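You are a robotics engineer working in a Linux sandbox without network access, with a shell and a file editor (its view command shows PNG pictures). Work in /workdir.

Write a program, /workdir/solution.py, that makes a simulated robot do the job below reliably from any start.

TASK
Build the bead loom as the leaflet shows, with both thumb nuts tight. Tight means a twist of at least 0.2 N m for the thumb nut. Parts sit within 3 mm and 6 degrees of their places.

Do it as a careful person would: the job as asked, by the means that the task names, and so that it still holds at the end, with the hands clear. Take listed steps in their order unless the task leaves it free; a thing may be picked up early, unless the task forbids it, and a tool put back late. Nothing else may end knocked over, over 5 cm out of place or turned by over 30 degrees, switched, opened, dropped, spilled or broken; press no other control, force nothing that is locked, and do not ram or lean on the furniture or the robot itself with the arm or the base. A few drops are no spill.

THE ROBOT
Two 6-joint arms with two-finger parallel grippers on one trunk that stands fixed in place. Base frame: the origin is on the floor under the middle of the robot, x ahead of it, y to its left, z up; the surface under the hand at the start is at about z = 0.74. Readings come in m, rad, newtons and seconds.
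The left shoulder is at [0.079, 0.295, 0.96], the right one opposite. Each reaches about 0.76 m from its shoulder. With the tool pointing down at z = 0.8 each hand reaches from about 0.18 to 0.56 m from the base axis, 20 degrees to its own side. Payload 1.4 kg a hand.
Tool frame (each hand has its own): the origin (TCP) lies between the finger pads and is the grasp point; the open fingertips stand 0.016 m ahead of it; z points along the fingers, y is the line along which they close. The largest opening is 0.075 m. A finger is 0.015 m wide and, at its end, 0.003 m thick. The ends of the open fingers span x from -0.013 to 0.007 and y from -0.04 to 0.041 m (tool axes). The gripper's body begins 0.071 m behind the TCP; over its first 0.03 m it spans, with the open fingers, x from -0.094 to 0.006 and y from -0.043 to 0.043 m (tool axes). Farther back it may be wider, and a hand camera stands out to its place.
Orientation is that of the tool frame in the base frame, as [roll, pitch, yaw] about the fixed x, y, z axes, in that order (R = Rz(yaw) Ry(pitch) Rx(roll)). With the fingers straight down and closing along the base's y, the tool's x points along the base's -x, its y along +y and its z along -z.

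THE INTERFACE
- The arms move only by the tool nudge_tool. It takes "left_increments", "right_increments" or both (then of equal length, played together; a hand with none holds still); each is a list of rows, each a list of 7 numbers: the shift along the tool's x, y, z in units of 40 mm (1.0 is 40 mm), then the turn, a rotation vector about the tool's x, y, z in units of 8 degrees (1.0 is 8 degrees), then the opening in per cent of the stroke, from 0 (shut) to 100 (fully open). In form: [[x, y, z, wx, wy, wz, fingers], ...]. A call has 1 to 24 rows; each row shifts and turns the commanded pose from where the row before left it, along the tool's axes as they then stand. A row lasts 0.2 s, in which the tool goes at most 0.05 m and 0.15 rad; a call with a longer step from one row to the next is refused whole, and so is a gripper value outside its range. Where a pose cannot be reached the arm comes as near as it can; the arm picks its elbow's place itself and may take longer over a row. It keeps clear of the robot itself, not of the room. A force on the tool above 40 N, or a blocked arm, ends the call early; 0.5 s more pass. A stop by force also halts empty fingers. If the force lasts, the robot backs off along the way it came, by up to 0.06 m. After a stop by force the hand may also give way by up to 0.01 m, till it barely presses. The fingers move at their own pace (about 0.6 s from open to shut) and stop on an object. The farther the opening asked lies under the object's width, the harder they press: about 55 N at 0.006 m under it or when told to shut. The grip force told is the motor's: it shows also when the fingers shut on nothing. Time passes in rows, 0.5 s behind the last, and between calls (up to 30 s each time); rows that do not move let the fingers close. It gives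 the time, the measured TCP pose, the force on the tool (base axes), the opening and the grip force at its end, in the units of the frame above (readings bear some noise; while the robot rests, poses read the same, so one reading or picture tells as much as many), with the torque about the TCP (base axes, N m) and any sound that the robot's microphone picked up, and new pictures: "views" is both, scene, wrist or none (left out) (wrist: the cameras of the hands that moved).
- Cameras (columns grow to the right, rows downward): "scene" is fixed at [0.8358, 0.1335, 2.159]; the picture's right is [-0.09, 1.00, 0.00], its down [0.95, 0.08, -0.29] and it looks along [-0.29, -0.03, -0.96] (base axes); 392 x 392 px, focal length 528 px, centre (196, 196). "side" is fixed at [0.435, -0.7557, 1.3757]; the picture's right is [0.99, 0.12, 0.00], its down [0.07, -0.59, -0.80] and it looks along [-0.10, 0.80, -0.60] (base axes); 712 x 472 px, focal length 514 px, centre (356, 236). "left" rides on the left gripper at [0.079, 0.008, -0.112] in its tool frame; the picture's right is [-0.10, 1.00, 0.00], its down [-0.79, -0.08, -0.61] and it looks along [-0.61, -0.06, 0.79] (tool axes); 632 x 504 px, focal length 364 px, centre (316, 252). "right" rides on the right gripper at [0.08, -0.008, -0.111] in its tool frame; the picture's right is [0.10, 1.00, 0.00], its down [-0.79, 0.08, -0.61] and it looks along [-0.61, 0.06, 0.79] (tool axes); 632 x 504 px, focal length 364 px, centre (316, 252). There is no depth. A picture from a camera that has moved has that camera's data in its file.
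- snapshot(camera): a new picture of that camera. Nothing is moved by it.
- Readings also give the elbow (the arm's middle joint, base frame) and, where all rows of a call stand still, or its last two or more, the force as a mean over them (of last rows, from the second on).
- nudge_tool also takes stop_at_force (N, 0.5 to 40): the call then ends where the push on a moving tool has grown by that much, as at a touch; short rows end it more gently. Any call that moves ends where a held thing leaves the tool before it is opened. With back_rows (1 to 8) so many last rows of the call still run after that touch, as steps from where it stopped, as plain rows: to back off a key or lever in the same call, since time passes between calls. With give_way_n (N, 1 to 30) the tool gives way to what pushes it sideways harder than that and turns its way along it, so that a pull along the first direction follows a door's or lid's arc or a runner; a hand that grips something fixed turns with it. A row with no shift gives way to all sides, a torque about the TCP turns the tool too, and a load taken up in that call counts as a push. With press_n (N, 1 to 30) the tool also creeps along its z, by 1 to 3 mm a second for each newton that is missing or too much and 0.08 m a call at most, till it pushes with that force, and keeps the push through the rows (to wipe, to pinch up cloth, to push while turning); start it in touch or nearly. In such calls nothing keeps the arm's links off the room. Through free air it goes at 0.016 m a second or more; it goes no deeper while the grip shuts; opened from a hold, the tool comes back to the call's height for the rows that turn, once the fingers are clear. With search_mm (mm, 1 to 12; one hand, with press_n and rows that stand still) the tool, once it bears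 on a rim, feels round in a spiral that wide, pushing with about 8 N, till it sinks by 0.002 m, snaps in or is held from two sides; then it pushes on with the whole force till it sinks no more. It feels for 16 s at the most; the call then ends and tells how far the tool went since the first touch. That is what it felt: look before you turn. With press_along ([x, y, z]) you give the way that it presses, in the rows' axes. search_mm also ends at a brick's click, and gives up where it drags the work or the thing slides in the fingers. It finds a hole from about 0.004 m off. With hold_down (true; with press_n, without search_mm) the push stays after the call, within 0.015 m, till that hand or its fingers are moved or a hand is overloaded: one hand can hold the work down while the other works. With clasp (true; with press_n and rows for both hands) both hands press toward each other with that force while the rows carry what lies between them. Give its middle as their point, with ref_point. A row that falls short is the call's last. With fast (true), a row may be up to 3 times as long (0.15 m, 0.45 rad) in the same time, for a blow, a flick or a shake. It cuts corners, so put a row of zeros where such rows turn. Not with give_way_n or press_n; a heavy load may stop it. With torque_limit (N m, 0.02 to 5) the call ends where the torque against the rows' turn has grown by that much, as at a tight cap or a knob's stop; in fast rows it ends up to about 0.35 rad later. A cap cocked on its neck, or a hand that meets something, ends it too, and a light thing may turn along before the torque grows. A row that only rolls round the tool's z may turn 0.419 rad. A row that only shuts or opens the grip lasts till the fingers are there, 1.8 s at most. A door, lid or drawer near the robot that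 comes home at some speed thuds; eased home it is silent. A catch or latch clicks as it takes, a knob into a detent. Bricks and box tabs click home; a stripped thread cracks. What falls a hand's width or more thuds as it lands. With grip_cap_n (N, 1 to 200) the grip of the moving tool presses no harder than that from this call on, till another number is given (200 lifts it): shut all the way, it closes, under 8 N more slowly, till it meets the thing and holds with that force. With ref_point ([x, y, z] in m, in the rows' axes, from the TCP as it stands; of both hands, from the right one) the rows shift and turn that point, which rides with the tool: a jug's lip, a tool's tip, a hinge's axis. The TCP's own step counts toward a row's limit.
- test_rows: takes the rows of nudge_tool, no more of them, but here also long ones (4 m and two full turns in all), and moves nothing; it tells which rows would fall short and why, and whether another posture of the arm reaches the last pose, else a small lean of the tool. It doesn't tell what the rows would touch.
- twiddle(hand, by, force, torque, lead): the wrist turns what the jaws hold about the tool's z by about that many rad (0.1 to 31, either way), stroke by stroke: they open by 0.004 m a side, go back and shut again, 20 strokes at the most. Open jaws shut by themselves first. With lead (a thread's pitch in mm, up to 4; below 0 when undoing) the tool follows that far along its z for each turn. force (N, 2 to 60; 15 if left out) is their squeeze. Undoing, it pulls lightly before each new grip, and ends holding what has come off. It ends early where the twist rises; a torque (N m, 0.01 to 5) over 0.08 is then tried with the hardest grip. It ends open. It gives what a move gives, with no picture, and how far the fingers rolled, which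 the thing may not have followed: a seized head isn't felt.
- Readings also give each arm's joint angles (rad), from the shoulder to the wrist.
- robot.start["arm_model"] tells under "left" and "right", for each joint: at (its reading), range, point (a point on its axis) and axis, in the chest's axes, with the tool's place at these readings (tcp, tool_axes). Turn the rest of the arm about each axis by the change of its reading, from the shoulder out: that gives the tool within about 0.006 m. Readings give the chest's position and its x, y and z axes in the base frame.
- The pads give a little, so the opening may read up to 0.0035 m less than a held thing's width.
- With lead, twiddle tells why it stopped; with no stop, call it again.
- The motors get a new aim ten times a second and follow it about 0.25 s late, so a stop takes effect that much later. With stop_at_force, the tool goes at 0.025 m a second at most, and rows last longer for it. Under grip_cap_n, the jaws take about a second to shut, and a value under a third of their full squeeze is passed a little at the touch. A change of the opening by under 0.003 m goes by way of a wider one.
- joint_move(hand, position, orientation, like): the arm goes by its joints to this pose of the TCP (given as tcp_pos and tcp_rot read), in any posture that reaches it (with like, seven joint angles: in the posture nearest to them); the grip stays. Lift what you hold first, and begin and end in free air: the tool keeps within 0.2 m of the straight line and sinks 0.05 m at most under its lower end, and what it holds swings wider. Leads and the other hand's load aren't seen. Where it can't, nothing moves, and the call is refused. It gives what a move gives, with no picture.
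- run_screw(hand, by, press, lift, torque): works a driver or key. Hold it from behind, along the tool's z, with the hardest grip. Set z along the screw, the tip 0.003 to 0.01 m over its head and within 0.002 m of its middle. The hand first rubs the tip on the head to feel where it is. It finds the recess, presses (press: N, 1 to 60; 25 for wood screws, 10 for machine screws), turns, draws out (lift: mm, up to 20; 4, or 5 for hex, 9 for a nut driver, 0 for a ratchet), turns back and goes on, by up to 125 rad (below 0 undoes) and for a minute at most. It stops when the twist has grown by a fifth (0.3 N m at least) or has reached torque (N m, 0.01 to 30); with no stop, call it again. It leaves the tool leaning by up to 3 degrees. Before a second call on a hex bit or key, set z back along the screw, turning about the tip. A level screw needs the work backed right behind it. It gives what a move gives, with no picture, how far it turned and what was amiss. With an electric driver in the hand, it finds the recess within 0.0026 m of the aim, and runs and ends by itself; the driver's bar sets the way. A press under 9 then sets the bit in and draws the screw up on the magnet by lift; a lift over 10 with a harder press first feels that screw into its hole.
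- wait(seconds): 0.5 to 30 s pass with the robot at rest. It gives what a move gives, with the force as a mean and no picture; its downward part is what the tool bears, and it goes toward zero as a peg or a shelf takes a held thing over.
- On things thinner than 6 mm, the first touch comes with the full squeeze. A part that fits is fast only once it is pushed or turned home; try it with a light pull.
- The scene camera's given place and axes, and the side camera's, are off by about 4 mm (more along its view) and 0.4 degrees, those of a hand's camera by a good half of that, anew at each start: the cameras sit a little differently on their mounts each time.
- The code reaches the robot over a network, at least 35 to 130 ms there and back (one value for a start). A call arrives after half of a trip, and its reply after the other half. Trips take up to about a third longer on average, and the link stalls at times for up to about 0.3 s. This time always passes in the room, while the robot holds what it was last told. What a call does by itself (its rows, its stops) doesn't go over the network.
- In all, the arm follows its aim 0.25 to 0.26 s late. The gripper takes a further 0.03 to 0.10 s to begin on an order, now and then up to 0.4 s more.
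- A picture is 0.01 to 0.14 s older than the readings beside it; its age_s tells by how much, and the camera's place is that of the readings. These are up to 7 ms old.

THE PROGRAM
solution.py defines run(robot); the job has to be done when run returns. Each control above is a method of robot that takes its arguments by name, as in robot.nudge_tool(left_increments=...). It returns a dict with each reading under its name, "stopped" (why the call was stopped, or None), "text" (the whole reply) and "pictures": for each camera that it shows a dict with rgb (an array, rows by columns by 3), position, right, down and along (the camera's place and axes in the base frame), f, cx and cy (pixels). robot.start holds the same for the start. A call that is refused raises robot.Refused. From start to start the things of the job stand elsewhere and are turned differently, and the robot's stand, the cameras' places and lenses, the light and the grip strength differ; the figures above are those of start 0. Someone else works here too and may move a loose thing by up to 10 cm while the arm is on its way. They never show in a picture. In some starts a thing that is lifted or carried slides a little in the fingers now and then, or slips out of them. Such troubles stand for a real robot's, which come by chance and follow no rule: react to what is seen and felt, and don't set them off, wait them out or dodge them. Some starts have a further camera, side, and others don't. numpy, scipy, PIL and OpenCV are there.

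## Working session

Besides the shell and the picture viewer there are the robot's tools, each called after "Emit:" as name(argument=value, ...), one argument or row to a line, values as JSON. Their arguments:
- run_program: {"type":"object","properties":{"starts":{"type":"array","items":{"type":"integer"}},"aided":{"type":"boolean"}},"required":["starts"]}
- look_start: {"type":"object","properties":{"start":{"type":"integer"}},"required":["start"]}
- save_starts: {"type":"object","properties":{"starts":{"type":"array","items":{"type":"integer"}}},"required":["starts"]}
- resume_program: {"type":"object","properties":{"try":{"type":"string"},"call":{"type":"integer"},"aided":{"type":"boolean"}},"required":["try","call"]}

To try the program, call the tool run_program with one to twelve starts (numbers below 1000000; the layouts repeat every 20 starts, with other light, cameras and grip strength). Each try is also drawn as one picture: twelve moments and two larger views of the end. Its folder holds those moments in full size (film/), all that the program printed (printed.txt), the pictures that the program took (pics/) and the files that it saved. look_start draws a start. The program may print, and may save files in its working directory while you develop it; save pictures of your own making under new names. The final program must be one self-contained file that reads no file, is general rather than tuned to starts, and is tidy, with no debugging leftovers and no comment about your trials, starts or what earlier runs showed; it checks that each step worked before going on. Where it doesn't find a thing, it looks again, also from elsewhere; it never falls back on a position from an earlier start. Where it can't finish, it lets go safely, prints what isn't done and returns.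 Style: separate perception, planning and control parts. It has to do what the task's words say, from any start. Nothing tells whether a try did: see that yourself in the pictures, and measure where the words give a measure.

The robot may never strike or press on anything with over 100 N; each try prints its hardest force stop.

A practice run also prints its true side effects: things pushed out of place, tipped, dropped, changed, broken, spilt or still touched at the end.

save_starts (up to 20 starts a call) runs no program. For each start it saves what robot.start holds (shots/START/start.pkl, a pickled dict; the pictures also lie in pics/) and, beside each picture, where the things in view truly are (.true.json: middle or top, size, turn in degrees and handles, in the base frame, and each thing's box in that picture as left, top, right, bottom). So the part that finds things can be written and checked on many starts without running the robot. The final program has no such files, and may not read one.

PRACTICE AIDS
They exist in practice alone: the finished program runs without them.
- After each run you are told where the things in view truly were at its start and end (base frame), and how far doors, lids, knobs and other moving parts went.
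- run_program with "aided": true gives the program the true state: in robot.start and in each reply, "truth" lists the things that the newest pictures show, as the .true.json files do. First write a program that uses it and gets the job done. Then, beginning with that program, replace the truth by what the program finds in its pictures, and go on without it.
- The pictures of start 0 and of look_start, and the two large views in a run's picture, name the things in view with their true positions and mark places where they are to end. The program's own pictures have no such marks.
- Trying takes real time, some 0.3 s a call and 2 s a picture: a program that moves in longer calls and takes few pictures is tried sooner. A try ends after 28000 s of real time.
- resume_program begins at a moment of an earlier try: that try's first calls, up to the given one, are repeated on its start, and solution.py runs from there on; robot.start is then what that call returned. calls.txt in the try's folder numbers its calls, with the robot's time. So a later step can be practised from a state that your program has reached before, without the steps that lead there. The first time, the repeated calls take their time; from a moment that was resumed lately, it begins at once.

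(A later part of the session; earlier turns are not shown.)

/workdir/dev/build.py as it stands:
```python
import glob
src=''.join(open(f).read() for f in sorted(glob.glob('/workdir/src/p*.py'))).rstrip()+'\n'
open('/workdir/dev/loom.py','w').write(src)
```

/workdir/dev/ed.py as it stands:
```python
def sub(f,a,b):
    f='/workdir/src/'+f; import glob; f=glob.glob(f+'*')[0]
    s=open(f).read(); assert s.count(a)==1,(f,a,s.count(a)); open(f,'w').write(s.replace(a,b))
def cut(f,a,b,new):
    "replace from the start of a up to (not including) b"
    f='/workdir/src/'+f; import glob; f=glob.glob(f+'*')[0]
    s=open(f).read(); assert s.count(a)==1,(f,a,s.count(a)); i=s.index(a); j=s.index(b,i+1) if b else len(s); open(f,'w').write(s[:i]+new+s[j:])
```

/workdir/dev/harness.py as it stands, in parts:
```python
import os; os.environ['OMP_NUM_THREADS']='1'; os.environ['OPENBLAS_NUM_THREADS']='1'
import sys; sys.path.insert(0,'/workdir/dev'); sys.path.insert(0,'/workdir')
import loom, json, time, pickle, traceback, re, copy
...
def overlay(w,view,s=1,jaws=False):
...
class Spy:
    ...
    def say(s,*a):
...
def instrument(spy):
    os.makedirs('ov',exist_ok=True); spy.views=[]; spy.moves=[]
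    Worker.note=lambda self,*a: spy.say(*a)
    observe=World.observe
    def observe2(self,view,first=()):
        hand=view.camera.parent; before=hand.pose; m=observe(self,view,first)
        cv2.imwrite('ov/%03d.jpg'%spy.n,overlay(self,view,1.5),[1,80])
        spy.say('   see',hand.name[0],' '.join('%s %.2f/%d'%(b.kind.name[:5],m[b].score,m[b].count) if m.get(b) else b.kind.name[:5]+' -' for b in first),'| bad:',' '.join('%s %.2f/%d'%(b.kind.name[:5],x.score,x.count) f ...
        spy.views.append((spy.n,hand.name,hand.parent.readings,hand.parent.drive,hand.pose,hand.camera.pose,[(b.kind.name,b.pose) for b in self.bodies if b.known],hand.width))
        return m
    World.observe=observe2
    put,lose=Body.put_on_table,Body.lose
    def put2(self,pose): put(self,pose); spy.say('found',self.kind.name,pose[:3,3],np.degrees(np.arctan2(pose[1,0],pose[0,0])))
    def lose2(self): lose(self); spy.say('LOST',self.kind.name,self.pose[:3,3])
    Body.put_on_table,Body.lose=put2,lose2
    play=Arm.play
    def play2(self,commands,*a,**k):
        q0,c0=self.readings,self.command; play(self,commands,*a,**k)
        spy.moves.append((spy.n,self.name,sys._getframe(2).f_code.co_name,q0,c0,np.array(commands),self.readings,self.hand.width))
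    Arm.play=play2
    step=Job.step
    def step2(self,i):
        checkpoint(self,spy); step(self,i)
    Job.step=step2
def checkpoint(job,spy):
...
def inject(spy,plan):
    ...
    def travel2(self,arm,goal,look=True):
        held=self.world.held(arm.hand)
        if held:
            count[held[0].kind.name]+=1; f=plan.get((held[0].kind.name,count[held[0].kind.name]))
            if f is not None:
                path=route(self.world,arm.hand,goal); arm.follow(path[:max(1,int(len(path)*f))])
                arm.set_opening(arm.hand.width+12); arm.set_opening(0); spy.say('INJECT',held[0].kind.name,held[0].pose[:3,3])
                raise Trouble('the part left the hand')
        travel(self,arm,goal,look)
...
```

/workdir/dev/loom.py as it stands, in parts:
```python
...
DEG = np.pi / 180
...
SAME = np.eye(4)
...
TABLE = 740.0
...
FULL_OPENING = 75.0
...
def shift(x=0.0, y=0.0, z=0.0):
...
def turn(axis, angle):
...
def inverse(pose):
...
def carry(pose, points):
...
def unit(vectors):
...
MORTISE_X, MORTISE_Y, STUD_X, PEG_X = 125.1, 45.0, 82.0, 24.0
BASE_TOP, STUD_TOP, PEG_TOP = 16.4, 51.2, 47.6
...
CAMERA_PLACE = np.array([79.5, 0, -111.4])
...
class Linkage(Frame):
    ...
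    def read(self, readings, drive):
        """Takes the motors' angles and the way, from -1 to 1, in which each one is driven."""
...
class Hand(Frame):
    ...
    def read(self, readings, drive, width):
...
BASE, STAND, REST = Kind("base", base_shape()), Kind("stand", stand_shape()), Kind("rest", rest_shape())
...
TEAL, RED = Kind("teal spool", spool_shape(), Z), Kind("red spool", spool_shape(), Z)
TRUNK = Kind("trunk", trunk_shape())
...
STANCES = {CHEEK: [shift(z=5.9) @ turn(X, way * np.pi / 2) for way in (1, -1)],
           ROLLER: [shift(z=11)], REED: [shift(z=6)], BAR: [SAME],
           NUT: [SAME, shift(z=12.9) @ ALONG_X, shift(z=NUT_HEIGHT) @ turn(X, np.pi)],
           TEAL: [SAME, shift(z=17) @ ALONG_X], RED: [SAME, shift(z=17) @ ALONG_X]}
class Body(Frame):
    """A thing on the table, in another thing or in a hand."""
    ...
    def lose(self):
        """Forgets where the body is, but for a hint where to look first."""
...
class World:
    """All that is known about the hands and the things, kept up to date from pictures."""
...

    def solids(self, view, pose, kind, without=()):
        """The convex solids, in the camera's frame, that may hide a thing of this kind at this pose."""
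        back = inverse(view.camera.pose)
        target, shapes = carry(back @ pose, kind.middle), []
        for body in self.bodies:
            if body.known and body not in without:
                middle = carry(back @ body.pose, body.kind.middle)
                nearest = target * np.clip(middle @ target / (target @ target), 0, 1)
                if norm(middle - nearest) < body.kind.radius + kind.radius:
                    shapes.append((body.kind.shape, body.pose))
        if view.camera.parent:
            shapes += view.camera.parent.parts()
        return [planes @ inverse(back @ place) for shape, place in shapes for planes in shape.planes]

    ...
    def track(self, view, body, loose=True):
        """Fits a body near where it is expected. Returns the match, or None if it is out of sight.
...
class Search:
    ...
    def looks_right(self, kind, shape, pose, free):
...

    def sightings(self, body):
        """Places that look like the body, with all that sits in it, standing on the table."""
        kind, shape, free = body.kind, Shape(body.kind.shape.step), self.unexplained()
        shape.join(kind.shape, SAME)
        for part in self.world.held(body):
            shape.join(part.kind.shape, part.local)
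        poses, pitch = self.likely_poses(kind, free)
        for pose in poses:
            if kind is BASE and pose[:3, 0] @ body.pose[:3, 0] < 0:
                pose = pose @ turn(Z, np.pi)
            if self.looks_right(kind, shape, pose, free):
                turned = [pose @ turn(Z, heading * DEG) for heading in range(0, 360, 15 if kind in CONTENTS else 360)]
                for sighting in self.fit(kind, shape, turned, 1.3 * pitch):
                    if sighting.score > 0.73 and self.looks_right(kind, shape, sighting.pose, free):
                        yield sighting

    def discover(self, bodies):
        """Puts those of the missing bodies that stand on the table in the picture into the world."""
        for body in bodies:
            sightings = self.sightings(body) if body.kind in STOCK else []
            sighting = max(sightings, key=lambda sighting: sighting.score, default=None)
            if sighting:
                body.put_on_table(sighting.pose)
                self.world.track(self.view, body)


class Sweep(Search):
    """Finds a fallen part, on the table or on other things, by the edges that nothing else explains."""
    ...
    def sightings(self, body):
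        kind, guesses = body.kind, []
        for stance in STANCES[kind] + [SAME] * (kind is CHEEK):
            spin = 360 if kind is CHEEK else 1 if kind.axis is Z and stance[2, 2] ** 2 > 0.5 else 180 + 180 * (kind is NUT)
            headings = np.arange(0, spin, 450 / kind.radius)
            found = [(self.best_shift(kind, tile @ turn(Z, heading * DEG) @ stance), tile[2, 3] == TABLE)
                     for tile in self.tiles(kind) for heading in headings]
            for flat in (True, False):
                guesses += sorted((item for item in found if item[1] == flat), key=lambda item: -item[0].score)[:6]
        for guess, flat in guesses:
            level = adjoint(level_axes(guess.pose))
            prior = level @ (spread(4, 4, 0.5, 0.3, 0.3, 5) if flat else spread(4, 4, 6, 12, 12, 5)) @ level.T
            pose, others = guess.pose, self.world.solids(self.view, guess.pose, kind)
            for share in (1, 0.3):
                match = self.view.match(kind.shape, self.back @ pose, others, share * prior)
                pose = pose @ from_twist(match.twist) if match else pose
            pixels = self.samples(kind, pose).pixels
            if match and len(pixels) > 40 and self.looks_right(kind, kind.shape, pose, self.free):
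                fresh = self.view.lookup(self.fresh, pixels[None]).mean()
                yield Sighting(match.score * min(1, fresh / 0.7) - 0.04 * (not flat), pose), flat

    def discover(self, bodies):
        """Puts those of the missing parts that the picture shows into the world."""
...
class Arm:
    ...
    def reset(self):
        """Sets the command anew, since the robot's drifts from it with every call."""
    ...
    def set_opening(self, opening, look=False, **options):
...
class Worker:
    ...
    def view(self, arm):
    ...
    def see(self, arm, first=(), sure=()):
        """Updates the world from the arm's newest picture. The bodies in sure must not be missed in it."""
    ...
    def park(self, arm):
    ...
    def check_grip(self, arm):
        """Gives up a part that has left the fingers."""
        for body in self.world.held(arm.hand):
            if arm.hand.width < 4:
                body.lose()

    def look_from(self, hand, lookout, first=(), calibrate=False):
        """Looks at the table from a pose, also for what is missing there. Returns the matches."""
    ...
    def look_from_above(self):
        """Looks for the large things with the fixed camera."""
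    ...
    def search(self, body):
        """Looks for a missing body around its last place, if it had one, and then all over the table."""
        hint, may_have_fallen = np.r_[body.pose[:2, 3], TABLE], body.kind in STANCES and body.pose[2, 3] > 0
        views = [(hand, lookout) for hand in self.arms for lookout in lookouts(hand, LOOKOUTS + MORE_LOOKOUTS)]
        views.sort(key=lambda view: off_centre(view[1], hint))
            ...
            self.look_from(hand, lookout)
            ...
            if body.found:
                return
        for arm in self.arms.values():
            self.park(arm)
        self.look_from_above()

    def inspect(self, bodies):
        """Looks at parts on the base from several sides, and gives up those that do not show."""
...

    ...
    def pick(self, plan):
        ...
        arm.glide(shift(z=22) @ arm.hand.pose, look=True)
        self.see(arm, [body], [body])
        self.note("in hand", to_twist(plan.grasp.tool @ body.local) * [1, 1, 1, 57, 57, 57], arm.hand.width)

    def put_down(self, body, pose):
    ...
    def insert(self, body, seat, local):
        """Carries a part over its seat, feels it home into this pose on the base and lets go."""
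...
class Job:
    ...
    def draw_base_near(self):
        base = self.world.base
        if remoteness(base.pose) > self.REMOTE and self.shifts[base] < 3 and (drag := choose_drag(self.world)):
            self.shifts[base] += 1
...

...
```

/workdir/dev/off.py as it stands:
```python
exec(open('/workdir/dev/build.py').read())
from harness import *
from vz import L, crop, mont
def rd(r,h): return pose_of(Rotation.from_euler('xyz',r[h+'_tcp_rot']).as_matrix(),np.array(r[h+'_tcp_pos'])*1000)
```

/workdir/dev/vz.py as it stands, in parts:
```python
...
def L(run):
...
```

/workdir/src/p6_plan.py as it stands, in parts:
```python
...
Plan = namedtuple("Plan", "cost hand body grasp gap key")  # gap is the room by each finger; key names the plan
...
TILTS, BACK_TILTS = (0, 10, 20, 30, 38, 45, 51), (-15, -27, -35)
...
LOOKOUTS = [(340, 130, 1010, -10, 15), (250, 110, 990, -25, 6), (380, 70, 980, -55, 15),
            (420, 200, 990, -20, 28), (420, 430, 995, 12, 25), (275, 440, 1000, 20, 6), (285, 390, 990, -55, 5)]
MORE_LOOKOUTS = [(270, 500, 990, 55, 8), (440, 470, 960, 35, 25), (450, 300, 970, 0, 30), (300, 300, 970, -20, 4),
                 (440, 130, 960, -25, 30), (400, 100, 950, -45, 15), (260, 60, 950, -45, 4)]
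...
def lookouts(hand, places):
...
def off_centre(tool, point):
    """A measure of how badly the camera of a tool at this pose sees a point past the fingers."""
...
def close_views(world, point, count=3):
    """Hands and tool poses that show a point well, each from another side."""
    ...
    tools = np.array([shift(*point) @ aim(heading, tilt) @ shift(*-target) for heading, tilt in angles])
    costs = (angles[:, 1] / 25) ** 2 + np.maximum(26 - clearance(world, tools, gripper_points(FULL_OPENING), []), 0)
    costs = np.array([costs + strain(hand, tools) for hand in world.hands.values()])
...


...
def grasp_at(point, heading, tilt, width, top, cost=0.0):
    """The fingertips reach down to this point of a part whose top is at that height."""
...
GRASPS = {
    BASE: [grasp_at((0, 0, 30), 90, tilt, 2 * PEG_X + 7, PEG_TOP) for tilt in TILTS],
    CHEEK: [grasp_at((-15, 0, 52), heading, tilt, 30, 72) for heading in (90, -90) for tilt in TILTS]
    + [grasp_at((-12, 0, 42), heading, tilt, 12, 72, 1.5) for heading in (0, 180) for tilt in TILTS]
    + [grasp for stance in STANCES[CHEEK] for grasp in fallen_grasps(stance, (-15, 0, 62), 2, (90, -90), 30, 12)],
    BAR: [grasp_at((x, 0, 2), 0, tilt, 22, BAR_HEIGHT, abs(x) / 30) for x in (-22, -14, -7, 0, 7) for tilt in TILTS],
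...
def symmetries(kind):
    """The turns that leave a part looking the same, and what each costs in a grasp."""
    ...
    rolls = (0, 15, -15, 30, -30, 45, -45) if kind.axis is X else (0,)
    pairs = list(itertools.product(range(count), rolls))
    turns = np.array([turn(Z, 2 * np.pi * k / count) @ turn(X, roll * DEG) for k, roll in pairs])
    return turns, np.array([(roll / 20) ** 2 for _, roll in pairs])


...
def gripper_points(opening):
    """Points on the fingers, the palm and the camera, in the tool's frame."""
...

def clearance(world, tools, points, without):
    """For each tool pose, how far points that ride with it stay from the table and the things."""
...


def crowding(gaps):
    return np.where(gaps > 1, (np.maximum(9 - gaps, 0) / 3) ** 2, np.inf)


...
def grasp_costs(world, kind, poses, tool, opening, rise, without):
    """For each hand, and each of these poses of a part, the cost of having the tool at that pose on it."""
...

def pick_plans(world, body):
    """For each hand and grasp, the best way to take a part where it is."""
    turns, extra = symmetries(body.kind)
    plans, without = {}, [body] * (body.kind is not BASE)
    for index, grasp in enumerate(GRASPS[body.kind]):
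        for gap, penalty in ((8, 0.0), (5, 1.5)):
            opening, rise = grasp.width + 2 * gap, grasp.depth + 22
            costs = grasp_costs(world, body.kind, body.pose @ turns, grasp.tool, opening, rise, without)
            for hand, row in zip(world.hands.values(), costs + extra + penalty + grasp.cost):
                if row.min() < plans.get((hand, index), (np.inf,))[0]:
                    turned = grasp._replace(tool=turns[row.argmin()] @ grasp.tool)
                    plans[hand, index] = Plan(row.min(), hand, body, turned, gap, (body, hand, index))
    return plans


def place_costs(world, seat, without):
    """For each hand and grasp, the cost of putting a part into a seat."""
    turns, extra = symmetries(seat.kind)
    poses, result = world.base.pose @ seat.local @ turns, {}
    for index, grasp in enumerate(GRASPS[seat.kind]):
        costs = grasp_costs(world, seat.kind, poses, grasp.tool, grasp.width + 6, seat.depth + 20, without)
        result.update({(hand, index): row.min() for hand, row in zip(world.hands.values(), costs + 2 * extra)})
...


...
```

```bash
cd /workdir; cat > /tmp/e3.py <<'EOF'
import sys; sys.path.insert(0,'/workdir/dev')
from ed import *
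# clearance becomes part of the world model
cut('p6','def clearance(','def crowding','')
sub('p4','''    def solids(self, view''','''    def clearance(self, poses, points, without=()):
        """For each pose, how far points that ride with it stay from the table and the things."""
        points = points @ poses[:, :3, :3].transpose(0, 2, 1) + poses[:, None, :3, 3]
        gaps = np.minimum(points[..., 2] - TABLE + 7, 30) * (points[..., 2] > TABLE + 0.3)
        things = [(body.kind, body.pose) for body in self.bodies if body.known and body not in without]
        for kind, pose in things + [(TRUNK, SAME)]:
            local, solids = carry(inverse(pose), points), kind.shape.planes
            near = (np.abs(local - kind.middle) < kind.half + 30).all(-1)
            planes, starts = np.vstack(solids), np.cumsum([0] + [len(solid) for solid in solids[:-1]])
            distances = np.maximum.reduceat(local[near] @ planes[:, :3].T + planes[:, 3], starts, axis=1)
            gaps[near] = np.minimum(gaps[near], distances.min(1, initial=30))
        return gaps.min(1)

    def solids(self, view''')
s=open('/workdir/src/p6_plan.py').read().replace('clearance(world, ','world.clearance(').replace('gripper_points(FULL_OPENING), [])','gripper_points(FULL_OPENING))')
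open('/workdir/src/p6_plan.py','w').write(s)
sub('p5','''            if match and len(pixels) > 40 and self.looks_right(kind, kind.shape, pose, self.free):
''','''            borne = self.world.clearance(pose[None], np.vstack([kind.hull, kind.shape.rods[:, :3]]))[0] < 14
            if match and borne and len(pixels) > 40 and self.looks_right(kind, kind.shape, pose, self.free):
''')
sub('p5','''    def discover(self, bodies):
        """Puts those of the missing parts that the picture shows into the world."""
        for body in bodies:
            sighting, flat = max(self.sightings(body), key=lambda item: item[0].score, default=(None, None))
            if sighting and sighting.score > 0.6:
                (body.put_on_table if flat else body.put_on_things)(sighting.pose)
                self.world.track(self.view, body)
''','''    def spot(self, body):
        """Puts a missing part into the world if the picture shows it. Tells whether it does."""
        sighting, flat = max(self.fallen_sightings(body.kind), key=lambda item: item[0].score, default=(None, None))
        if sighting and sighting.score > 0.6:
            (body.put_on_table if flat else body.put_on_things)(sighting.pose)
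            self.world.track(self.view, body)
        return body.found
''')
sub('p5','''    def sightings(self, body):
        kind, guesses = body.kind, []
''','''    def fallen_sightings(self, kind):
        """Poses that look like a part of this kind, each with whether it lies flat on the table."""
        guesses = []
''')
sub('p6','''    BASE: [grasp_at((0, 0, 30), 90, tilt, 2 * PEG_X + 7, PEG_TOP) for tilt in TILTS],
''','''    BASE: [grasp_at((0, 7 * np.sin(tilt * DEG), 22), 90, tilt, 2 * PEG_X + 7, PEG_TOP) for tilt in TILTS],
''')
sub('p6','''    pairs = list(itertools.product(range(count), rolls))
    turns = np.array([turn(Z, 2 * np.pi * k / count) @ turn(X, roll * DEG) for k, roll in pairs])
    return turns, np.array([(roll / 20) ** 2 for _, roll in pairs])
''','''    flips = [SAME, shift(*2 * kind.middle) @ turn(X, np.pi)] if kind in (TEAL, RED) else [SAME]
    choices = list(itertools.product(flips, range(count), rolls))
    turns = np.array([flip @ turn(Z, 2 * np.pi * k / count) @ turn(X, roll * DEG) for flip, k, roll in choices])
    return turns, np.array([(roll / 20) ** 2 for _, _, roll in choices])
''')
cut('p6','def pick_plans(','def place_costs','''def pick_plans(world, body):
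    """For each hand and grasp, the best way to take a part where it is.

    Where the fingers find no room, their tips may wedge in between the part and what it lies against.
    """
    turns, extra = symmetries(body.kind)
    plans, without = {}, [body] * (body.kind is not BASE)
    for gap, penalty in ((8, 0), (5, 1.5), (2.5, 6), (-2, 15)):
        if gap < 5 and any(plan.cost < penalty for plan in plans.values()):
            break
        for index, grasp in enumerate(GRASPS[body.kind]):
            opening, rise = grasp.width + 2 * gap, grasp.depth + 22
            costs = grasp_costs(world, body.kind, body.pose @ turns, grasp.tool, opening, rise, without)
            for hand, row in zip(world.hands.values(), costs + extra + penalty + grasp.cost):
                if row.min() < plans.get((hand, index), (np.inf,))[0]:
                    turned = grasp._replace(tool=turns[row.argmin()] @ grasp.tool)
                    plans[hand, index] = Plan(row.min(), hand, body, turned, max(gap, 2.5), (body, hand, index))
    return plans


''')
sub('p8','''            if arm.hand.width < 4:
''','''            if arm.opening > 0 or arm.hand.width < 4:
''')
cut('p8','''        hint, may_have_fallen =''','''        for arm in self.arms.values():
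            self.park(arm)
        self.look_from_above()''','''        last = body.pose
        hint, may_have_fallen = np.r_[last[:2, 3], TABLE], body.kind in STANCES and last[2, 3] > 0
        views = [(hand, lookout) for hand in self.arms for lookout in lookouts(hand, LOOKOUTS + MORE_LOOKOUTS)]
        views.sort(key=lambda view: off_centre(view[1], hint))
        for hand, lookout in close_views(self.world, hint) + views[:6] + sorted(views[6:], key=lambda view: view[0].side):
            self.look_from(hand, lookout)
            if may_have_fallen and not body.found and Sweep(self.world, self.view(self.arms[hand])).spot(body):
                self.confirm(body, hand.camera.pose[:3, 3])
            if body.found:
                return
        body.local = last
''')
sub('p8','''    def inspect(self, bodies):''','''    def confirm(self, body, eye):
        """Looks at a find from another side than that eye's, and gives it up if it does not show there."""
        middle = carry(body.pose, body.kind.middle)
        views = [(hand, lookout) for hand, lookout in close_views(self.world, middle)
                 if unit(carry(lookout, CAMERA_PLACE) - middle) @ unit(eye - middle) < np.cos(15 * DEG)]
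        for hand, lookout in views:
            match = self.look_from(hand, lookout, [body]).get(body)
            if match and match.count > 30:
                return None if match.score > World.GOOD_FIT else body.lose()

    def inspect(self, bodies):''')
sub('p8','''        self.see(arm, [body], [body])
        tool = pose @ inverse(body.local)
''','''        self.see(arm, [body])
        tool = pose @ inverse(body.local)
''')
sub('p8','self.shifts[base] < 3','self.shifts[base] < 4')
s=open('/workdir/dev/harness.py').read()
s=s.replace("    Body.put_on_table,Body.lose=put2,lose2\n","""    Body.put_on_table,Body.lose=put2,lose2
    spot=Sweep.spot
    def spot2(self,body):
        t=time.process_time(); r=spot(self,body); key=body.kind.name
        tr=[(x['centre'],x['yaw'],x['tilt']) for c in spy.log[-1:] for x in c[3].get('truth') or [] if key in x['name'] or key.replace(' ',' thread ') in x['name']]
        spy.say('SWEEP',key,'%.1fs'%(time.process_time()-t),*((carry(body.pose,body.kind.middle),'z',body.pose[:3,2],'x',body.pose[:3,0]) if r else ('-',)),str(tr))
        if r: cv2.imwrite('ov/%03d.jpg'%spy.n,overlay(self.world,self.view,1.5),[1,80])
        return r
    Sweep.spot=spot2
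""")
s=s.replace("arm.set_opening(arm.hand.width+12); arm.set_opening(0); spy.say(","arm.reset(); arm.set_opening(arm.hand.width+12); arm.set_opening(0); spy.say(")
open('/workdir/dev/harness.py','w').write(s)
EOF
python /tmp/e3.py; cd dev; python t10.py 2 13 11 15
echo '{"23":[["cheek",2,0.45],["bar",1,0.7],["nut",1,0.5],["roller",1,0.5],["reed",1,0.7],["teal spool",1,0.5]], "25":[["cheek",1,0.4],["bar",2,0.8],["nut",2,0.4],["roller",2,0.8],["reed",1,0.4],["red spool",1,0.8]]}' > inject.json
```

```text
2 drag[500. -23.] -45 r7.3 1s 596 chL1.2 chR0.4 chR2.2 chR0.6 baL1.0 baR1.6 nuL0.1 [l20:160] nuR1.0 [r25:125] roL0.7 roR1.7 reL0.4 reR1.1 teR0.0 reL3.1 10s
13 chL0.8 chL1.1 chL2.1 chR0.6 baL0.2 ba--- rake(l -4.2 [-57.7 -30. ] tilt 40) stage(None 0s) nuL0.4 [l20:170] nuR0.4 [l20:145] roL0.5 roR14.0 stage(14.8 4s) reL0.5 reR5.4 teR1.5 reL0.2 14s
11 chL0.6 chL0.4 chR1.1 chR0.2 baL0.7 baR0.7 nuL0.0 [l20:160] nu--- rake(l -0.8 [-35.6  54.4] tilt 50) stage(None 1s) [r20:160] roL1.2 roR3.6 reL2.4 reR1.6 teR0.7 reL0.1 10s
15 chL0.4 chL0.7 chR2.0 chR0.4 baL0.8 baL7.4 rake(l -0.6 [-4.7 64.8] tilt 25) stage(2.9 1s) nuL0.1 [l20:160] nuR0.4 [l20:165] roL0.2 roR0.5 reL0.1 reR0.7 teR1.0 reL0.0 12s
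```

Emit:
run_program(
  starts=[23,25],
  aided=true,
)

```text
start 23: the program ran to its end; ended at 316 s after 134 calls; force stops 0; side effects: none; picture: runs/023_start23/film.png
truly, at the start (base frame, m): loom base middle [0.515, 0.041, 0.766], turned -90.0 degrees; loom cheek middle [0.432, 0.337, 0.785], turned -10.0 degrees; loom cheek middle [0.424, 0.289, 0.785], turned -10.0 degrees; warp roller middle [0.621, 0.316, 0.76], turned -93.0 degrees; spring reed middle [0.619, 0.268, 0.76], turned -93.0 degrees; clamp bar middle [0.473, 0.463, 0.745], turned 150.0 degrees; teal thread spool middle [0.519, -0.406, 0.758], turned 138.0 degrees; loom cheek middle [0.403, -0.196, 0.785], turned 31.0 degrees; loom cheek middle [0.427, -0.237, 0.785], turned 31.0 degrees; warp roller middle [0.567, -0.237, 0.76], turned -64.0 degrees; spring reed middle [0.588, -0.281, 0.76], turned -64.0 degrees; clamp bar middle [0.385, -0.366, 0.745], turned -164.0 degrees; red thread spool middle [0.714, 0.409, 0.758], turned 160.0 degrees; thumb nut middle [0.319, 0.356, 0.747], turned 161.0 degrees; thumb nut middle [0.653, -0.077, 0.747], turned -160.0 degrees; cheek stand middle [0.423, -0.212, 0.748], turned 31.0 degrees
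truly, at the end (base frame, m): loom base middle [0.515, 0.041, 0.766], turned -90.0 degrees; loom cheek middle [0.56, -0.075, 0.787], turned -90.0 degrees; loom cheek middle [0.47, 0.158, 0.787], turned 90.0 degrees; warp roller middle [0.621, 0.316, 0.76], turned -93.0 degrees; spring reed middle [0.619, 0.268, 0.76], turned -93.0 degrees; clamp bar middle [0.473, 0.463, 0.745], turned 150.0 degrees; teal thread spool middle [0.519, -0.406, 0.758], turned 138.0 degrees; loom cheek middle [0.56, 0.157, 0.787], turned 90.0 degrees; loom cheek middle [0.495, -0.36, 0.746], turned 93.0 degrees; warp roller middle [0.567, -0.237, 0.76], turned -64.0 degrees; spring reed middle [0.588, -0.281, 0.76], turned -64.0 degrees; clamp bar middle [0.385, -0.366, 0.745], turned -164.0 degrees; red thread spool middle [0.714, 0.409, 0.758], turned 160.0 degrees; thumb nut middle [0.319, 0.356, 0.747], turned 161.0 degrees; thumb nut middle [0.653, -0.077, 0.747], turned -160.0 degrees; cheek stand middle [0.437, 0.311, 0.748], turned -10.0 degrees
Setback: the left arm fell short.
Setback: the cheek is not where it was.
Setback: stopped in row 1 (right hand): the held thing left the tool; the commanded pose is now the measured one.
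Setback: the cheek has moved.
Setback: the cheek cannot be brought to its place.
Setback: the cheek cannot be brought to its place.
Setback: the cheek cannot be brought to its place.
Setback: the cheek cannot be brought to its place.
Setback: the cheek cannot be brought to its place.
Setback: the cheek cannot be brought to its place.
Not done: cheek, bar, bar, nut, nut, roller, roller, reed, reed, teal spool, red spool

start 25: the program ran to its end; ended at 1421 s after 532 calls; force stops 0; side effects: none; picture: runs/023_start25/film.png
truly, at the start (base frame, m): loom base middle [0.525, 0.019, 0.766], turned 95.0 degrees; loom cheek middle [0.393, 0.358, 0.785], turned -23.0 degrees; loom cheek middle [0.374, 0.314, 0.785], turned -23.0 degrees; warp roller middle [0.626, 0.311, 0.76], turned -107.0 degrees; spring reed middle [0.612, 0.265, 0.76], turned -107.0 degrees; clamp bar middle [0.654, 0.426, 0.745], turned 82.0 degrees; teal thread spool middle [0.632, -0.392, 0.758], turned 124.0 degrees; loom cheek middle [0.321, -0.148, 0.785], turned 6.0 degrees; loom cheek middle [0.326, -0.196, 0.785], turned 6.0 degrees; warp roller middle [0.454, -0.249, 0.76], turned -57.0 degrees; spring reed middle [0.48, -0.29, 0.76], turned -57.0 degrees; clamp bar middle [0.304, -0.422, 0.745], turned 167.0 degrees; red thread spool middle [0.296, 0.444, 0.758], turned -53.0 degrees; thumb nut middle [0.313, 0.207, 0.747], turned -142.0 degrees; thumb nut middle [0.405, -0.087, 0.747], turned 80.0 degrees; cheek stand middle [0.332, -0.171, 0.748], turned 6.0 degrees
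truly, at the end (base frame, m): loom base middle [0.524, 0.02, 0.766], turned 95.0 degrees; loom cheek middle [0.49, -0.099, 0.787], turned -85.0 degrees; loom cheek middle [0.469, 0.131, 0.787], turned 95.0 degrees; warp roller middle [0.626, 0.311, 0.76], turned -107.0 degrees; spring reed middle [0.612, 0.265, 0.76], turned -107.0 degrees; clamp bar middle [0.518, 0.102, 0.775], turned 95.0 degrees; teal thread spool middle [0.632, -0.392, 0.758], turned 124.0 degrees; loom cheek middle [0.579, -0.091, 0.787], turned -85.0 degrees; loom cheek middle [0.559, 0.14, 0.787], turned 95.0 degrees; warp roller middle [0.454, -0.249, 0.76], turned -57.0 degrees; spring reed middle [0.48, -0.29, 0.76], turned -57.0 degrees; clamp bar middle [0.532, -0.062, 0.775], turned 95.0 degrees; red thread spool middle [0.296, 0.444, 0.758], turned -53.0 degrees; thumb nut middle [0.36, -0.018, 0.747], turned -172.0 degrees; thumb nut middle [0.517, 0.102, 0.787], turned 63.0 degrees; cheek stand middle [0.391, 0.333, 0.748], turned -23.0 degrees
Setback: the part left the hand.
Setback: the cheek does not go into its place.
Setback: the cheek does not go into its place.
Setback: the cheek is not where it was.
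Setback: the cheek is not where it was.
Setback: the part left the hand.
Setback: the part left the hand.
Setback: the fingers closed to 0 mm on a nut.
Setback: the nut cannot be brought to its place.
Setback: the nut cannot be brought to its place.
Setback: the nut cannot be brought to its place.
Setback: the nut cannot be brought to its place.
Setback: the nut cannot be brought to its place.
Setback: the nut cannot be brought to its place.
Not done: nut, roller, roller, reed, reed, teal spool, red spool
```

```bash
cd /workdir; sed -n '/INJECT/,/done 1/p' runs/023_start23/log.txt | grep -v "aim\| at \[" | cut -c1-260 | head -30;  sed -n '/done 2/,$p' runs/023_start23/log.txt | cut -c1-260 | head -40; grep -n "!!" runs/023_start23/log.txt | cut -c1-250
```

```text
[92 226s] done 2
[92 226s] plan cheek right 3.36 8 30
[96 240s]    see r cheek 0.81/112 | bad:  | hand [-1.   0.8 -0.2]
[97 242s]    see r cheek 0.85/175 | bad:  | hand [-0.9  0.8 -0.3]
[97 242s] aim [1.8 0.2 2.3] 0.57
[98 244s]    see r cheek 0.84/198 | bad:  | hand [-0.6 -0.2  0. ]
[98 244s] aim [-2.  -1.2 -2.1] 0.35
[99 246s]    see r cheek 0.85/187 | bad:  | hand [0.3 0.  0.2]
[99 246s] aim [-0.2  0.1  0.4] 0.24
[100 248s]    see r cheek 0.83/230 | bad:  | hand [ 0.1  0.6 -0.1]
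[100 248s] at grasp [1.3 1.4 1.5] [1.3 1.4 1.5]
[103 252s]    see r cheek 0.79/219 | bad:  | hand [-0.4 -0.2  0.2]
[103 252s] in hand [-0.6 -0.2  0.4  0.2  0.7  0.4] 29.10
[103 252s] stage [ 460.  -320.   745.9]
[105 258s]    see r cheek 0.81/218 | bad:  | hand [ 0.1  0.6 -0.2]
[108 262s] found cheek [ 454.9 -318.6  745.9] 90.00
[109 264s]    see r cheek 0.88/173 | bad:  | hand [-0.4  1.  -0.1]
[109 264s] done 3
[109 264s] plan cheek right 2.01 8 30
[111 267s]    see r cheek 0.90/145 | bad:  | hand [-0.3 -0.2 -0.3]
[112 269s]    see r cheek 0.79/219 | bad:  | hand [ 0.3 -0.3  0. ]
[112 269s] aim [-2.1 -1.4 -1.1] 0.51
[113 271s]    see r cheek 0.79/204 | bad:  | hand [-0.1  0.  -0.2]
[113 271s] aim [ 0.3 -0.6  0.9] 0.10
[114 273s]    see r cheek 0.74/233 | bad:  | hand [ 0.1 -0.4  0. ]
[114 273s] at grasp [ 0.2 -0.5  0.3] [ 0.2 -0.5  0.3]
[117 277s]    see r cheek 0.14/207 | bad:  | hand [-0.3  0.6 -0.1]
[117 277s] TROUBLE the cheek is not where it was
[117 277s] LOST cheek [ 454.2 -317.7  769.6]
[118 278s] !! nudge_tool | stopped in row 1 (right hand): the held thing left the tool; the commanded pose is now the measured one
[119 278s] TROUBLE stopped in row 1 (right hand): the held thing left the tool; the commanded pose is now the measured one
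[123 286s]    see r  | bad: reed 0.55/122 | hand [-0.   1.1  0.4]
[123 286s] SWEEP cheek 10.1s [ 485.8 -327.8  747.3] z [ 1. -0.  0.] x [ 0.  1. -0.] [([0.56, -0.075, 0.787], -90.0, 0), ([0.47, 0.158, 0.787], 90.0, 0), ([0.56, 0.157, 0.787], 90.0, 0), ([0.475, -0.33, 0.746], 89.0, 90), ([0.422, -0.211, 0.748], 31.0, 0)]
[124 300s]    see r cheek 0.82/247 | bad:  | hand [ 0.6 -0.7  0.4]
[124 300s] plan cheek right 2.01 8 30
[126 303s]    see r cheek 0.82/198 | bad:  | hand [ 0.2 -0.2 -0.6]
[126 303s] TROUBLE the cheek has moved
[129 307s] TROUBLE the cheek cannot be brought to its place
[132 311s] TROUBLE the cheek cannot be brought to its place
[132 311s] TROUBLE the cheek cannot be brought to its place
63:[51 126s] !! nudge_tool | left hand out of reach, approached as far as the arm can: row 1 (row 1: the arm can't take that pose from this posture; short by 0.0 m and 0.052 rad)
138:[118 278s] !! nudge_tool | stopped in row 1 (right hand): the held thing left the tool; the commanded pose is now the measured one
```

```bash
cd /workdir; python dev/sm.py 023_start25; sed -n '/INJECT cheek/,/done 0/p' runs/023_start25/log.txt | grep -v "aim\| at \[" | cut -c1-330 | head -30; grep -A12 "INJECT bar" runs/023_start25/log.txt | cut -c1-260; sed -n '/INJECT nut/,$p' runs/023_start25/log.txt | cut -c1-260 | head -50
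```

```text
023_start25 cheL@58 159s a4 w1<33:part left hand><33:LOST cheek [ 379.1 -101.9  833.1]> | cheL@78 43s a5 | cheL@93 28s a2 | cheR@208 313s a18 w30<153:cheek does not go into its place><199:cheek does not go into its place> | cheR@269 251s a4<219:cheek is not where it was><219:LOST cheek [572.8 -99.1 772.5]><249:LOST cheek [ 402.1 -399.2  745.7]><249:cheek is not where it was> | cheR@290 40s a7 | cheL@310 43s a4 | barL@331 45s a5 w1 | barR@377 117s a6 w1<347:part left hand><347:LOST bar [525.5 -72.1 877.8]> | nutL@460 222s a6 T57/-0. | nutR@507 110s a7<476:part left hand><476:LOST nut [323.3 203.8 871.8]><487:fingers closed to 0 mm on a nut> | nutL@524 35s a2 || nutL <524:nut cannot be brought to its place><527:nut cannot be brought to its place><530:nut cannot be brought to its place><530:nut cannot be brought to its place> end 532 1421s
[33 85s] INJECT cheek [ 379.1 -101.9  833.1]
[33 85s] TROUBLE the part left the hand
[33 85s] LOST cheek [ 379.1 -101.9  833.1]
[37 99s]    see r  | bad:  | hand [ 0.6  0.4 -0.6]
[37 99s] found cheek [294.4 -87.6 746.8] 31.85
[37 99s] SWEEP cheek 10.2s [271.2 -67.3 746.9] z [-0.5  0.8  0. ] x [ 0.8  0.5 -0. ] [([0.393, 0.358, 0.785], -23.0, 0), ([0.374, 0.314, 0.785], -23.0, 0), ([0.273, -0.069, 0.746], 31.0, 90), ([0.326, -0.196, 0.785], 6.0, 0), ([0.332, -0.171, 0.748], 6.0, 0)]
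[38 113s]    see r cheek 0.81/244 | bad:  | hand [ 0.4 -0.3  0.1]
[38 113s] plan cheek left 0.60 8 30
[42 128s]    see l stand - cheek 0.78/265 | bad:  | hand [ 0.5  0.4 -0.5]
[43 130s]    see l stand 0.74/20 cheek 0.81/260 | bad:  | hand [ 0.1  0.5 -0.1]
[44 132s]    see l stand 0.73/20 cheek 0.80/266 | bad:  | hand [-0.  -0.   0.2]
[45 134s]    see l stand 0.75/27 cheek 0.80/261 | bad:  | hand [-0.2  0.3 -0.1]
[46 135s]    see l stand 0.78/27 cheek 0.81/260 | bad:  | hand [-0.2 -0.  -0. ]
[46 135s] at grasp [-0.2 -1.7  2.7] [-0.7 -2.3  2.6]
[49 139s]    see l cheek 0.81/265 | bad:  | hand [-0.3 -0.8 -0.1]
[49 139s] in hand [ 0.2  2.7 -2.6  0.5 -0.1  0.2] 29.30
[51 145s]    see l base 0.89/136 cheek 0.81/265 | bad:  | hand [-1.9  0.  -1.3]
[52 147s]    see l base 0.84/117 cheek 0.79/265 | bad:  | hand [-0.6 -0.3  0.2]
[53 148s]    see l base 0.84/122 cheek 0.76/249 | bad:  | hand [-0.6  0.  -0.3]
[53 148s] wiggle
[54 154s]    see l base 0.83/131 cheek 0.79/243 | bad:  | hand [-0.3 -0.6  0.1]
[55 155s]    see l base 0.79/138 cheek 0.78/239 | bad:  | hand [-0.2  0.  -0.1]
[58 159s]    see l base 0.89/96 cheek 0.83/264 | bad:  | hand [-0.7  0.3  0.1]
[58 159s] seated [ 0.2 -0.   0.  -0.4  0.  -0. ]
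[58 159s] done 0
[347 957s] INJECT bar [525.5 -72.1 877.8]
[347 957s] TROUBLE the part left the hand
[347 957s] LOST bar [525.5 -72.1 877.8]
[350 969s]    see l  | bad:  | hand [0.3 0.8 0.1]
[350 969s] SWEEP bar 1.9s - [([0.519, 0.101, 0.775], 95.0, 0), ([0.509, -0.032, 0.763], 93.0, 180)]
[353 983s]    see r  | bad:  | hand [0.5 0.1 0.1]
[353 983s] SWEEP bar 1.9s [504.7 -29.5 764. ] z [0. 0. 1.] x [ 1.   0.1 -0. ] [([0.519, 0.101, 0.775], 95.0, 0), ([0.509, -0.032, 0.763], 93.0, 180)]
[356 996s]    see l bar 0.72/168 | bad:  | hand [ 0.1  0.5 -0.1]
[356 996s] plan bar right 6.07 8 22
[361 1010s]    see r bar 0.75/127 | bad:  | hand [0.8 0.1 0.2]
[362 1012s]    see r bar 0.70/127 | bad:  | hand [-0.5  0.3  0.1]
[362 1012s] aim [2.3 2.4 6. ] 0.79
[363 1014s]    see r bar 0.72/127 | bad:  | hand [-0.1  0.3  0. ]
[476 1294s] INJECT nut [323.3 203.8 871.8]
[476 1294s] TROUBLE the part left the hand
[476 1294s] LOST nut [323.3 203.8 871.8]
[479 1307s]    see l  | bad:  | hand [0.2 0.6 0.4]
[479 1307s] SWEEP nut 1.1s [319.8 204.7 756.6] z [ 0.3 -0.1 -0.9] x [0.9 0.  0.3] [([0.328, 0.201, 0.747], -144.0, 0), ([0.517, 0.102, 0.787], 63.0, 0)]
[480 1311s]    see l nut 0.88/45 | bad:  | hand [-0.4 -0.4 -0.1]
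[480 1311s] plan nut left 2.58 8 26
[481 1317s]    see l nut 0.82/76 | bad:  | hand [ 1.4 -0.3  0.2]
[482 1320s]    see l nut 0.80/76 | bad:  | hand [ 0.4  0.4 -0.4]
[482 1320s] aim [ 0.7 -0.1 -0.6] 3.12
[483 1322s]    see l nut 0.79/77 | bad:  | hand [-0.1  0.1  0.1]
[483 1322s] aim [ 0.1  0.  -0.6] 1.47
[484 1324s]    see l nut 0.76/76 | bad:  | hand [ 0.5  0.2 -0.5]
[485 1326s]    see l nut 0.74/76 | bad:  | hand [ 0.4  0.3 -0. ]
[485 1326s] at grasp [ 0.3 -0.1 15.2] [ 0.8 -0.7 17. ]
[487 1328s] TROUBLE the fingers closed to 0 mm on a nut
[490 1332s] plan nut right 2.22 8 26
[495 1350s]    see r nut 0.72/80 | bad:  | hand [-0.5 -0.4  0.4]
[496 1352s]    see r nut 0.71/72 | bad:  | hand [0.2 0.5 0.2]
[496 1352s] aim [ 0.1 -2.1 -3.4] 0.70
[497 1354s]    see r nut 0.75/73 | bad:  | hand [-0.5 -0.1 -0.1]
[497 1354s] aim [0.4 0.3 0.5] 0.61
[498 1356s]    see r nut 0.78/72 | bad:  | hand [ 0.6 -0.3  0.6]
[498 1356s] at grasp [-0.1  0.6 -0.9] [-0.1  0.6 -0.9]
[501 1360s]    see r nut 0.81/45 | bad:  | hand [0.3 0.5 0.3]
[501 1360s] in hand [-0.   0.4  0.1  5.4 -1.   0.1] 24.50
[501 1360s] stage [360.  -20.  753.4]
[503 1364s]    see r nut 0.79/46 | bad:  | hand [-0.7  0.1  0.7]
[506 1369s] found nut [359.5 -16.7 753.4] -30.00
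[507 1371s]    see r nut 0.68/80 | bad:  | hand [-0.3  0.   0.9]
[507 1371s] done 7
[507 1371s] plan nut left 2.21 8 26
[512 1386s]    see l nut 0.67/80 | bad:  | hand [0.6 0.8 0.1]
[513 1389s]    see l nut 0.60/73 | bad:  | hand [ 0.7 -0.4  0.3]
[513 1389s] aim [-1.4  1.6 -1.7] 0.32
[514 1391s]    see l nut 0.54/73 | bad:  | hand [ 0.1 -0.4  0.1]
[514 1391s] aim [-0.7  0.1 -0.2] 0.20
[515 1393s]    see l nut 0.67/72 | bad:  | hand [0.6 0.6 0.3]
[515 1393s] at grasp [-0.1  0.5 -0.8] [-0.1  0.5 -0.8]
[518 1397s]    see l nut 0.78/46 | bad:  | hand [-0.5 -0.3 -0.2]
[518 1397s] in hand [ 0.1  0.6 -1.2 -0.9  2.1  0.4] 24.30
[518 1397s] stage [360.  -20.  753.4]
[520 1399s]    see l nut 0.78/46 | bad:  | hand [0.2 0.4 0.2]
[523 1404s] found nut [359.7 -19.7 753.4] -30.00
[524 1406s]    see l nut 0.63/77 | bad:  | hand [-0.3 -0.2 -0.1]
[524 1406s] done 7
[524 1406s] TROUBLE the nut cannot be brought to its place
[527 1410s] TROUBLE the nut cannot be brought to its place
[530 1414s] TROUBLE the nut cannot be brought to its place
[530 1414s] TROUBLE the nut cannot be brought to its place
```

```bash
cd /workdir; python dev/lg.py 023_start25 93 156 '' 150 | grep -v wiggle | head -90
```

```text
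93 see l cheek 0.84/142 | hand [-0.3 0.2 0.6]
93 done 2
93 plan cheek right 4.24 8 30
98 see r cheek 0.93/182 | hand [-0.1 -1.3 0.7]
99 see r cheek 0.90/186 | hand [-0.1 0.1 0.3]
99 aim [-0.6 2 1] 0.73
100 see r cheek 0.89/185 | hand [-0.2 -0.3 0.3]
100 aim [-1.4 -1.2 -1.4] 0.43
101 see r cheek 0.90/191 | hand [-0.1 0.2 0.3]
101 aim [-1.1 0.1 0.3] 0.05
102 see r cheek 0.89/185 | hand [-0.2 0.3 -0]
102 at grasp [-0.5 1.7 1.2] [-0.5 1.7 1.2]
105 see r cheek 0.86/169 | hand [0 0.1 -0.6]
105 in hand [0.2 0.7 -1.9 -0.2 -0.1 0.5] 28.90
108 see r base 0.88/38 cheek 0.87/165 | hand [0.3 -2.1 -4.7]
109 see r base 0.84/53 cheek 0.88/164 | hand [-2 -0.4 0.9]
109 aim [-4.1 -5.5 -2] 1.85
110 see r base 0.84/52 cheek 0.89/160 | hand [-0.5 0.9 0.1]
110 aim [-2.6 -2.6 -2.5] 1.02
111 see r base 0.85/51 cheek 0.89/157 | hand [-0.2 0.2 -0.1]
111 aim [-3.3 -1.7 -3] 1.15
112 see r base 0.91/48 cheek 0.87/154 | hand [-0.2 -0.1 -0.2]
112 aim [-2.5 -0.9 -2.1] 0.90
113 see r base 0.89/47 cheek 0.86/154 | hand [-0.1 -0.3 0]
113 aim [-2.4 -0.7 -2] 0.88
114 see r base 0.89/46 cheek 0.91/143 | hand [-0.3 0.2 0.1]
114 at [0.3 -3.1 14 -4.6 -0.4 0.2]
115 see r base 0.76/60 cheek 0.87/173 | hand [0 -0.3 0.4]
115 at [3.5 -8.2 6.8 -6.6 -0.1 -0.3]
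116 see r base 0.81/36 cheek 0.91/170 | hand [0.3 -1.5 0.4]
116 at [-4.2 1.2 17.4 1.4 -1.9 -0.6]
117 see r base 0.75/41 cheek 0.93/169 | hand [0 0.6 -0.1]
117 at [-1.9 -2.1 13.3 -0.6 -0.1 0.9]
118 see r base 0.73/27 cheek 0.94/169 | hand [0.5 0.5 0.6]
118 at [-4 4.3 16.4 1.2 0.4 0.7]
119 see r base 0.84/49 cheek 0.85/177 | hand [0.2 -1.1 1.1]
119 at [1 -1.2 10.6 -1.6 -0.6 0.1]
120 see r base 0.75/27 cheek 0.87/169 | hand [-0.1 0.8 0.1]
120 at [-3.8 3.3 17.5 1 -0.1 0.3]
121 see r base 0.82/44 cheek 0.90/174 | hand [0.1 -0.2 0.5]
121 at [0.4 -1.2 12.3 -1.3 -0.3 0.2]
122 see r base 0.66/26 cheek 0.90/169 | hand [0.4 0.5 -0.1]
122 at [-4.2 4.4 18.6 1.3 -0 0.6]
123 see r base 0.82/44 cheek 0.92/173 | hand [-0.2 -1.3 0.6]
123 at [0.1 -2.7 12.5 -1.5 -0.5 0.5]
124 see r base 0.68/25 cheek 0.89/166 | hand [0.6 0.3 -0.5]
124 at [-6.2 4.2 19.6 1.7 0 0.8]
126 see r base 0.73/30 cheek 0.91/183 | hand [0.1 -0.3 0.6]
126 aim [2.9 -0.5 0.1] 0.20
127 see r base 0.77/27 cheek 0.90/177 | hand [0 -0.1 0.1]
127 aim [0.8 -0.1 1] 0.17
128 see r base 0.67/24 cheek 0.92/172 | hand [0.4 -0.8 0]
128 at [-2.1 3.7 19.8 1.6 0.7 -0]
129 see r base 0.81/44 cheek 0.92/172 | hand [-0.3 0.7 0.2]
129 at [1 -4.1 13.1 -1.7 -1.1 0.1]
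130 see r base 0.75/25 cheek 0.92/168 | hand [0.6 -0.4 -0.2]
130 at [-3.8 3.5 19.4 1.6 0.8 0.2]
131 see r base 0.77/41 cheek 0.92/168 | hand [-0.6 -0.7 0.5]
131 at [-0.7 -4 13.4 -1.5 -0.7 0.3]
132 see r base 0.73/25 cheek 0.94/168 | hand [0.7 -0 -0.1]
132 at [-4 3.7 19.4 1.5 0.3 0.3]
133 see r base 0.77/40 cheek 0.93/169 | hand [-0.2 0 0.4]
133 at [-0.4 -3.3 13.7 -1.5 -0.5 0.3]
134 see r base 0.78/25 cheek 0.93/168 | hand [0.5 0.2 -0.3]
134 at [-3.6 3.7 19.8 1.6 0.4 0.3]
135 see r base 0.80/41 cheek 0.92/172 | hand [-0.5 0.2 0.2]
135 at [0.4 -3.5 13.6 -1.6 -0.8 0.1]
136 see r base 0.75/25 cheek 0.92/171 | hand [0.5 0.4 -0.2]
136 at [-3 3.9 20 1.6 0.3 0.2]
137 see r base 0.77/38 cheek 0.94/173 | hand [-0.2 -1.1 0.5]
137 at [0.8 -2.6 14 -1.4 -0.5 0.1]
138 see r base 0.78/24 cheek 0.92/168 | hand [0.5 0.3 -0.1]
138 at [-4.5 4.4 21.8 2.3 0.2 0.4]
140 see r base 0.81/27 cheek 0.93/182 | hand [-0.2 -0.4 0.1]
140 aim [0.9 -1.7 1] 0.18
141 see r base 0.78/26 cheek 0.91/177 | hand [0.1 0.3 -0.1]
141 aim [0.9 -0.5 1.8] 0.25
142 see r base 0.79/24 cheek 0.93/172 | hand [0.4 -0.8 0.2]
142 at [-2.5 4.8 21.7 2.2 0.5 -0]
143 see r base 0.81/43 cheek 0.94/172 | hand [-0.2 -0.4 0.3]
143 at [1.1 -4.6 13.4 -1.8 -1.1 0]
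144 see r base 0.76/24 cheek 0.93/167 | hand [0.5 0.4 -0.3]
144 at [-4.7 4 19.7 1.5 1.1 0]
145 see r base 0.77/39 cheek 0.94/167 | hand [-0.4 -0.5 0.4]
145 at [-1.9 -2.7 14.6 -1.3 -0.5 0.2]
146 see r base 0.75/24 cheek 0.93/167 | hand [0.4 -0.3 -0]
146 at [-5 4.5 20.8 1.9 0.6 0.2]
147 see r base 0.78/39 cheek 0.93/169 | hand [-0.1 -0.3 0.5]
147 at [-0.5 -3.1 14.2 -1.5 -0.7 0.1]
148 see r base 0.75/24 cheek 0.93/168 | hand [0.5 -0.2 -0.3]
```

```bash
cd /workdir; python dev/m.py 3 0.65 - 023_start25:113,115,124 023_start23:114,117,126; cd dev; python - <<'EOF'
from off import *
lg=L('023_start25'); np.set_printoptions(precision=3)
C={c[0]:c for c in lg['calls']}
for m in lg['moves']:
    if 108<=m[0]<=124: print(m[0],m[2],'cmd',m[5][-1],'read-cmd',(m[6]-m[5][-1])*1000//1,C[m[0]][3]['right_wrist_force'])
print(C[115][3]['text'][:200])
EOF
```

```text
108 travel cmd [ 0.499  0.73   2.013 -0.833  1.982  0.126] read-cmd [  2. -18.  -5.  39.  -3.  -2.] [0.3, 0.4, 0.5]
109 settle cmd [ 0.509  0.796  1.96  -0.865  1.993  0.142] read-cmd [ -3. -30.  23.  32.   6. -19.] [-5.2, -3.1, 4.9]
110 settle cmd [ 0.509  0.798  1.962 -0.87   1.986  0.147] read-cmd [ -6. -28.  23.  24.  -3. -18.] [-5.4, -2.6, 3.6]
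111 settle cmd [ 0.508  0.8    1.964 -0.883  1.984  0.148] read-cmd [ -6. -30.  22.  38.  -4. -14.] [-5.6, -1.7, 3.9]
112 settle cmd [ 0.509  0.802  1.966 -0.893  1.985  0.145] read-cmd [ -5. -29.  21.  36.  -5. -17.] [-5.8, -2.5, 4.0]
113 settle cmd [ 0.509  0.803  1.967 -0.899  1.985  0.145] read-cmd [ -4. -29.  19.  38.   2. -14.] [-6.0, -2.0, 3.0]
114 glide cmd [ 0.496  0.834  1.979 -0.929  1.968  0.115] read-cmd [  4. -36.   7.  11.  16.  -1.] [-5.0, -1.2, 4.3]
115 wiggle cmd [ 0.515  0.828  2.039 -1.055  2.005  0.104] read-cmd [ -7.  22. -17. -18.  -6. -12.] [4.1, 1.2, -2.6]
116 glide cmd [ 0.524  1.007  1.997 -1.314  2.015  0.031] read-cmd [ 12. -73.  19.   9.  24. -30.] [-11.7, -2.9, 17.8]
117 wiggle cmd [ 0.521  0.888  2.056 -1.239  2.009  0.045] read-cmd [ -4.  19. -15. -27. -17.  -2.] [2.5, 1.1, -2.4]
118 glide cmd [ 0.516  0.968  2.005 -1.319  2.013  0.029] read-cmd [ -1. -40.  19.  12. -15.   7.] [-6.6, -1.3, 6.6]
119 wiggle cmd [ 0.519  0.889  2.058 -1.242  2.009  0.041] read-cmd [ -3.  16. -23.  -4.  -6.   0.] [2.7, 1.7, -0.2]
120 glide cmd [ 0.523  0.969  2.012 -1.333  2.012  0.026] read-cmd [ -2. -40.  17.  16.  -8.  -1.] [-5.5, -2.4, 7.7]
121 wiggle cmd [ 0.519  0.892  2.064 -1.261  2.006  0.036] read-cmd [ -4.  16. -23.  -6.  -7.   3.] [1.7, 1.8, -0.6]
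122 glide cmd [ 0.522  0.974  2.014 -1.348  2.009  0.022] read-cmd [ -3. -41.  15.  15. -11.   0.] [-5.3, -2.6, 8.3]
123 wiggle cmd [ 0.518  0.891  2.065 -1.267  2.006  0.034] read-cmd [ -2.  17. -20.  -8.  -7.   2.] [2.2, 1.4, -1.1]
124 glide cmd [ 0.523  0.979  2.012 -1.356  2.013  0.02 ] read-cmd [  0. -41.  14.  10. -11.   0.] [-2.6, -1.3, 3.5]
clock: 283.5
left_tcp_pos: [0.236, 0.5053, 1.006]
left_tcp_rot: [-3.124, 0.15, -2.33]
left_wrist_force: [1.0, 1.2, 0.5]
left_wrist_torque: [0.02, 0.01, 0.0]
left_width: 0.0412
left_gripper_force: 0.0
```

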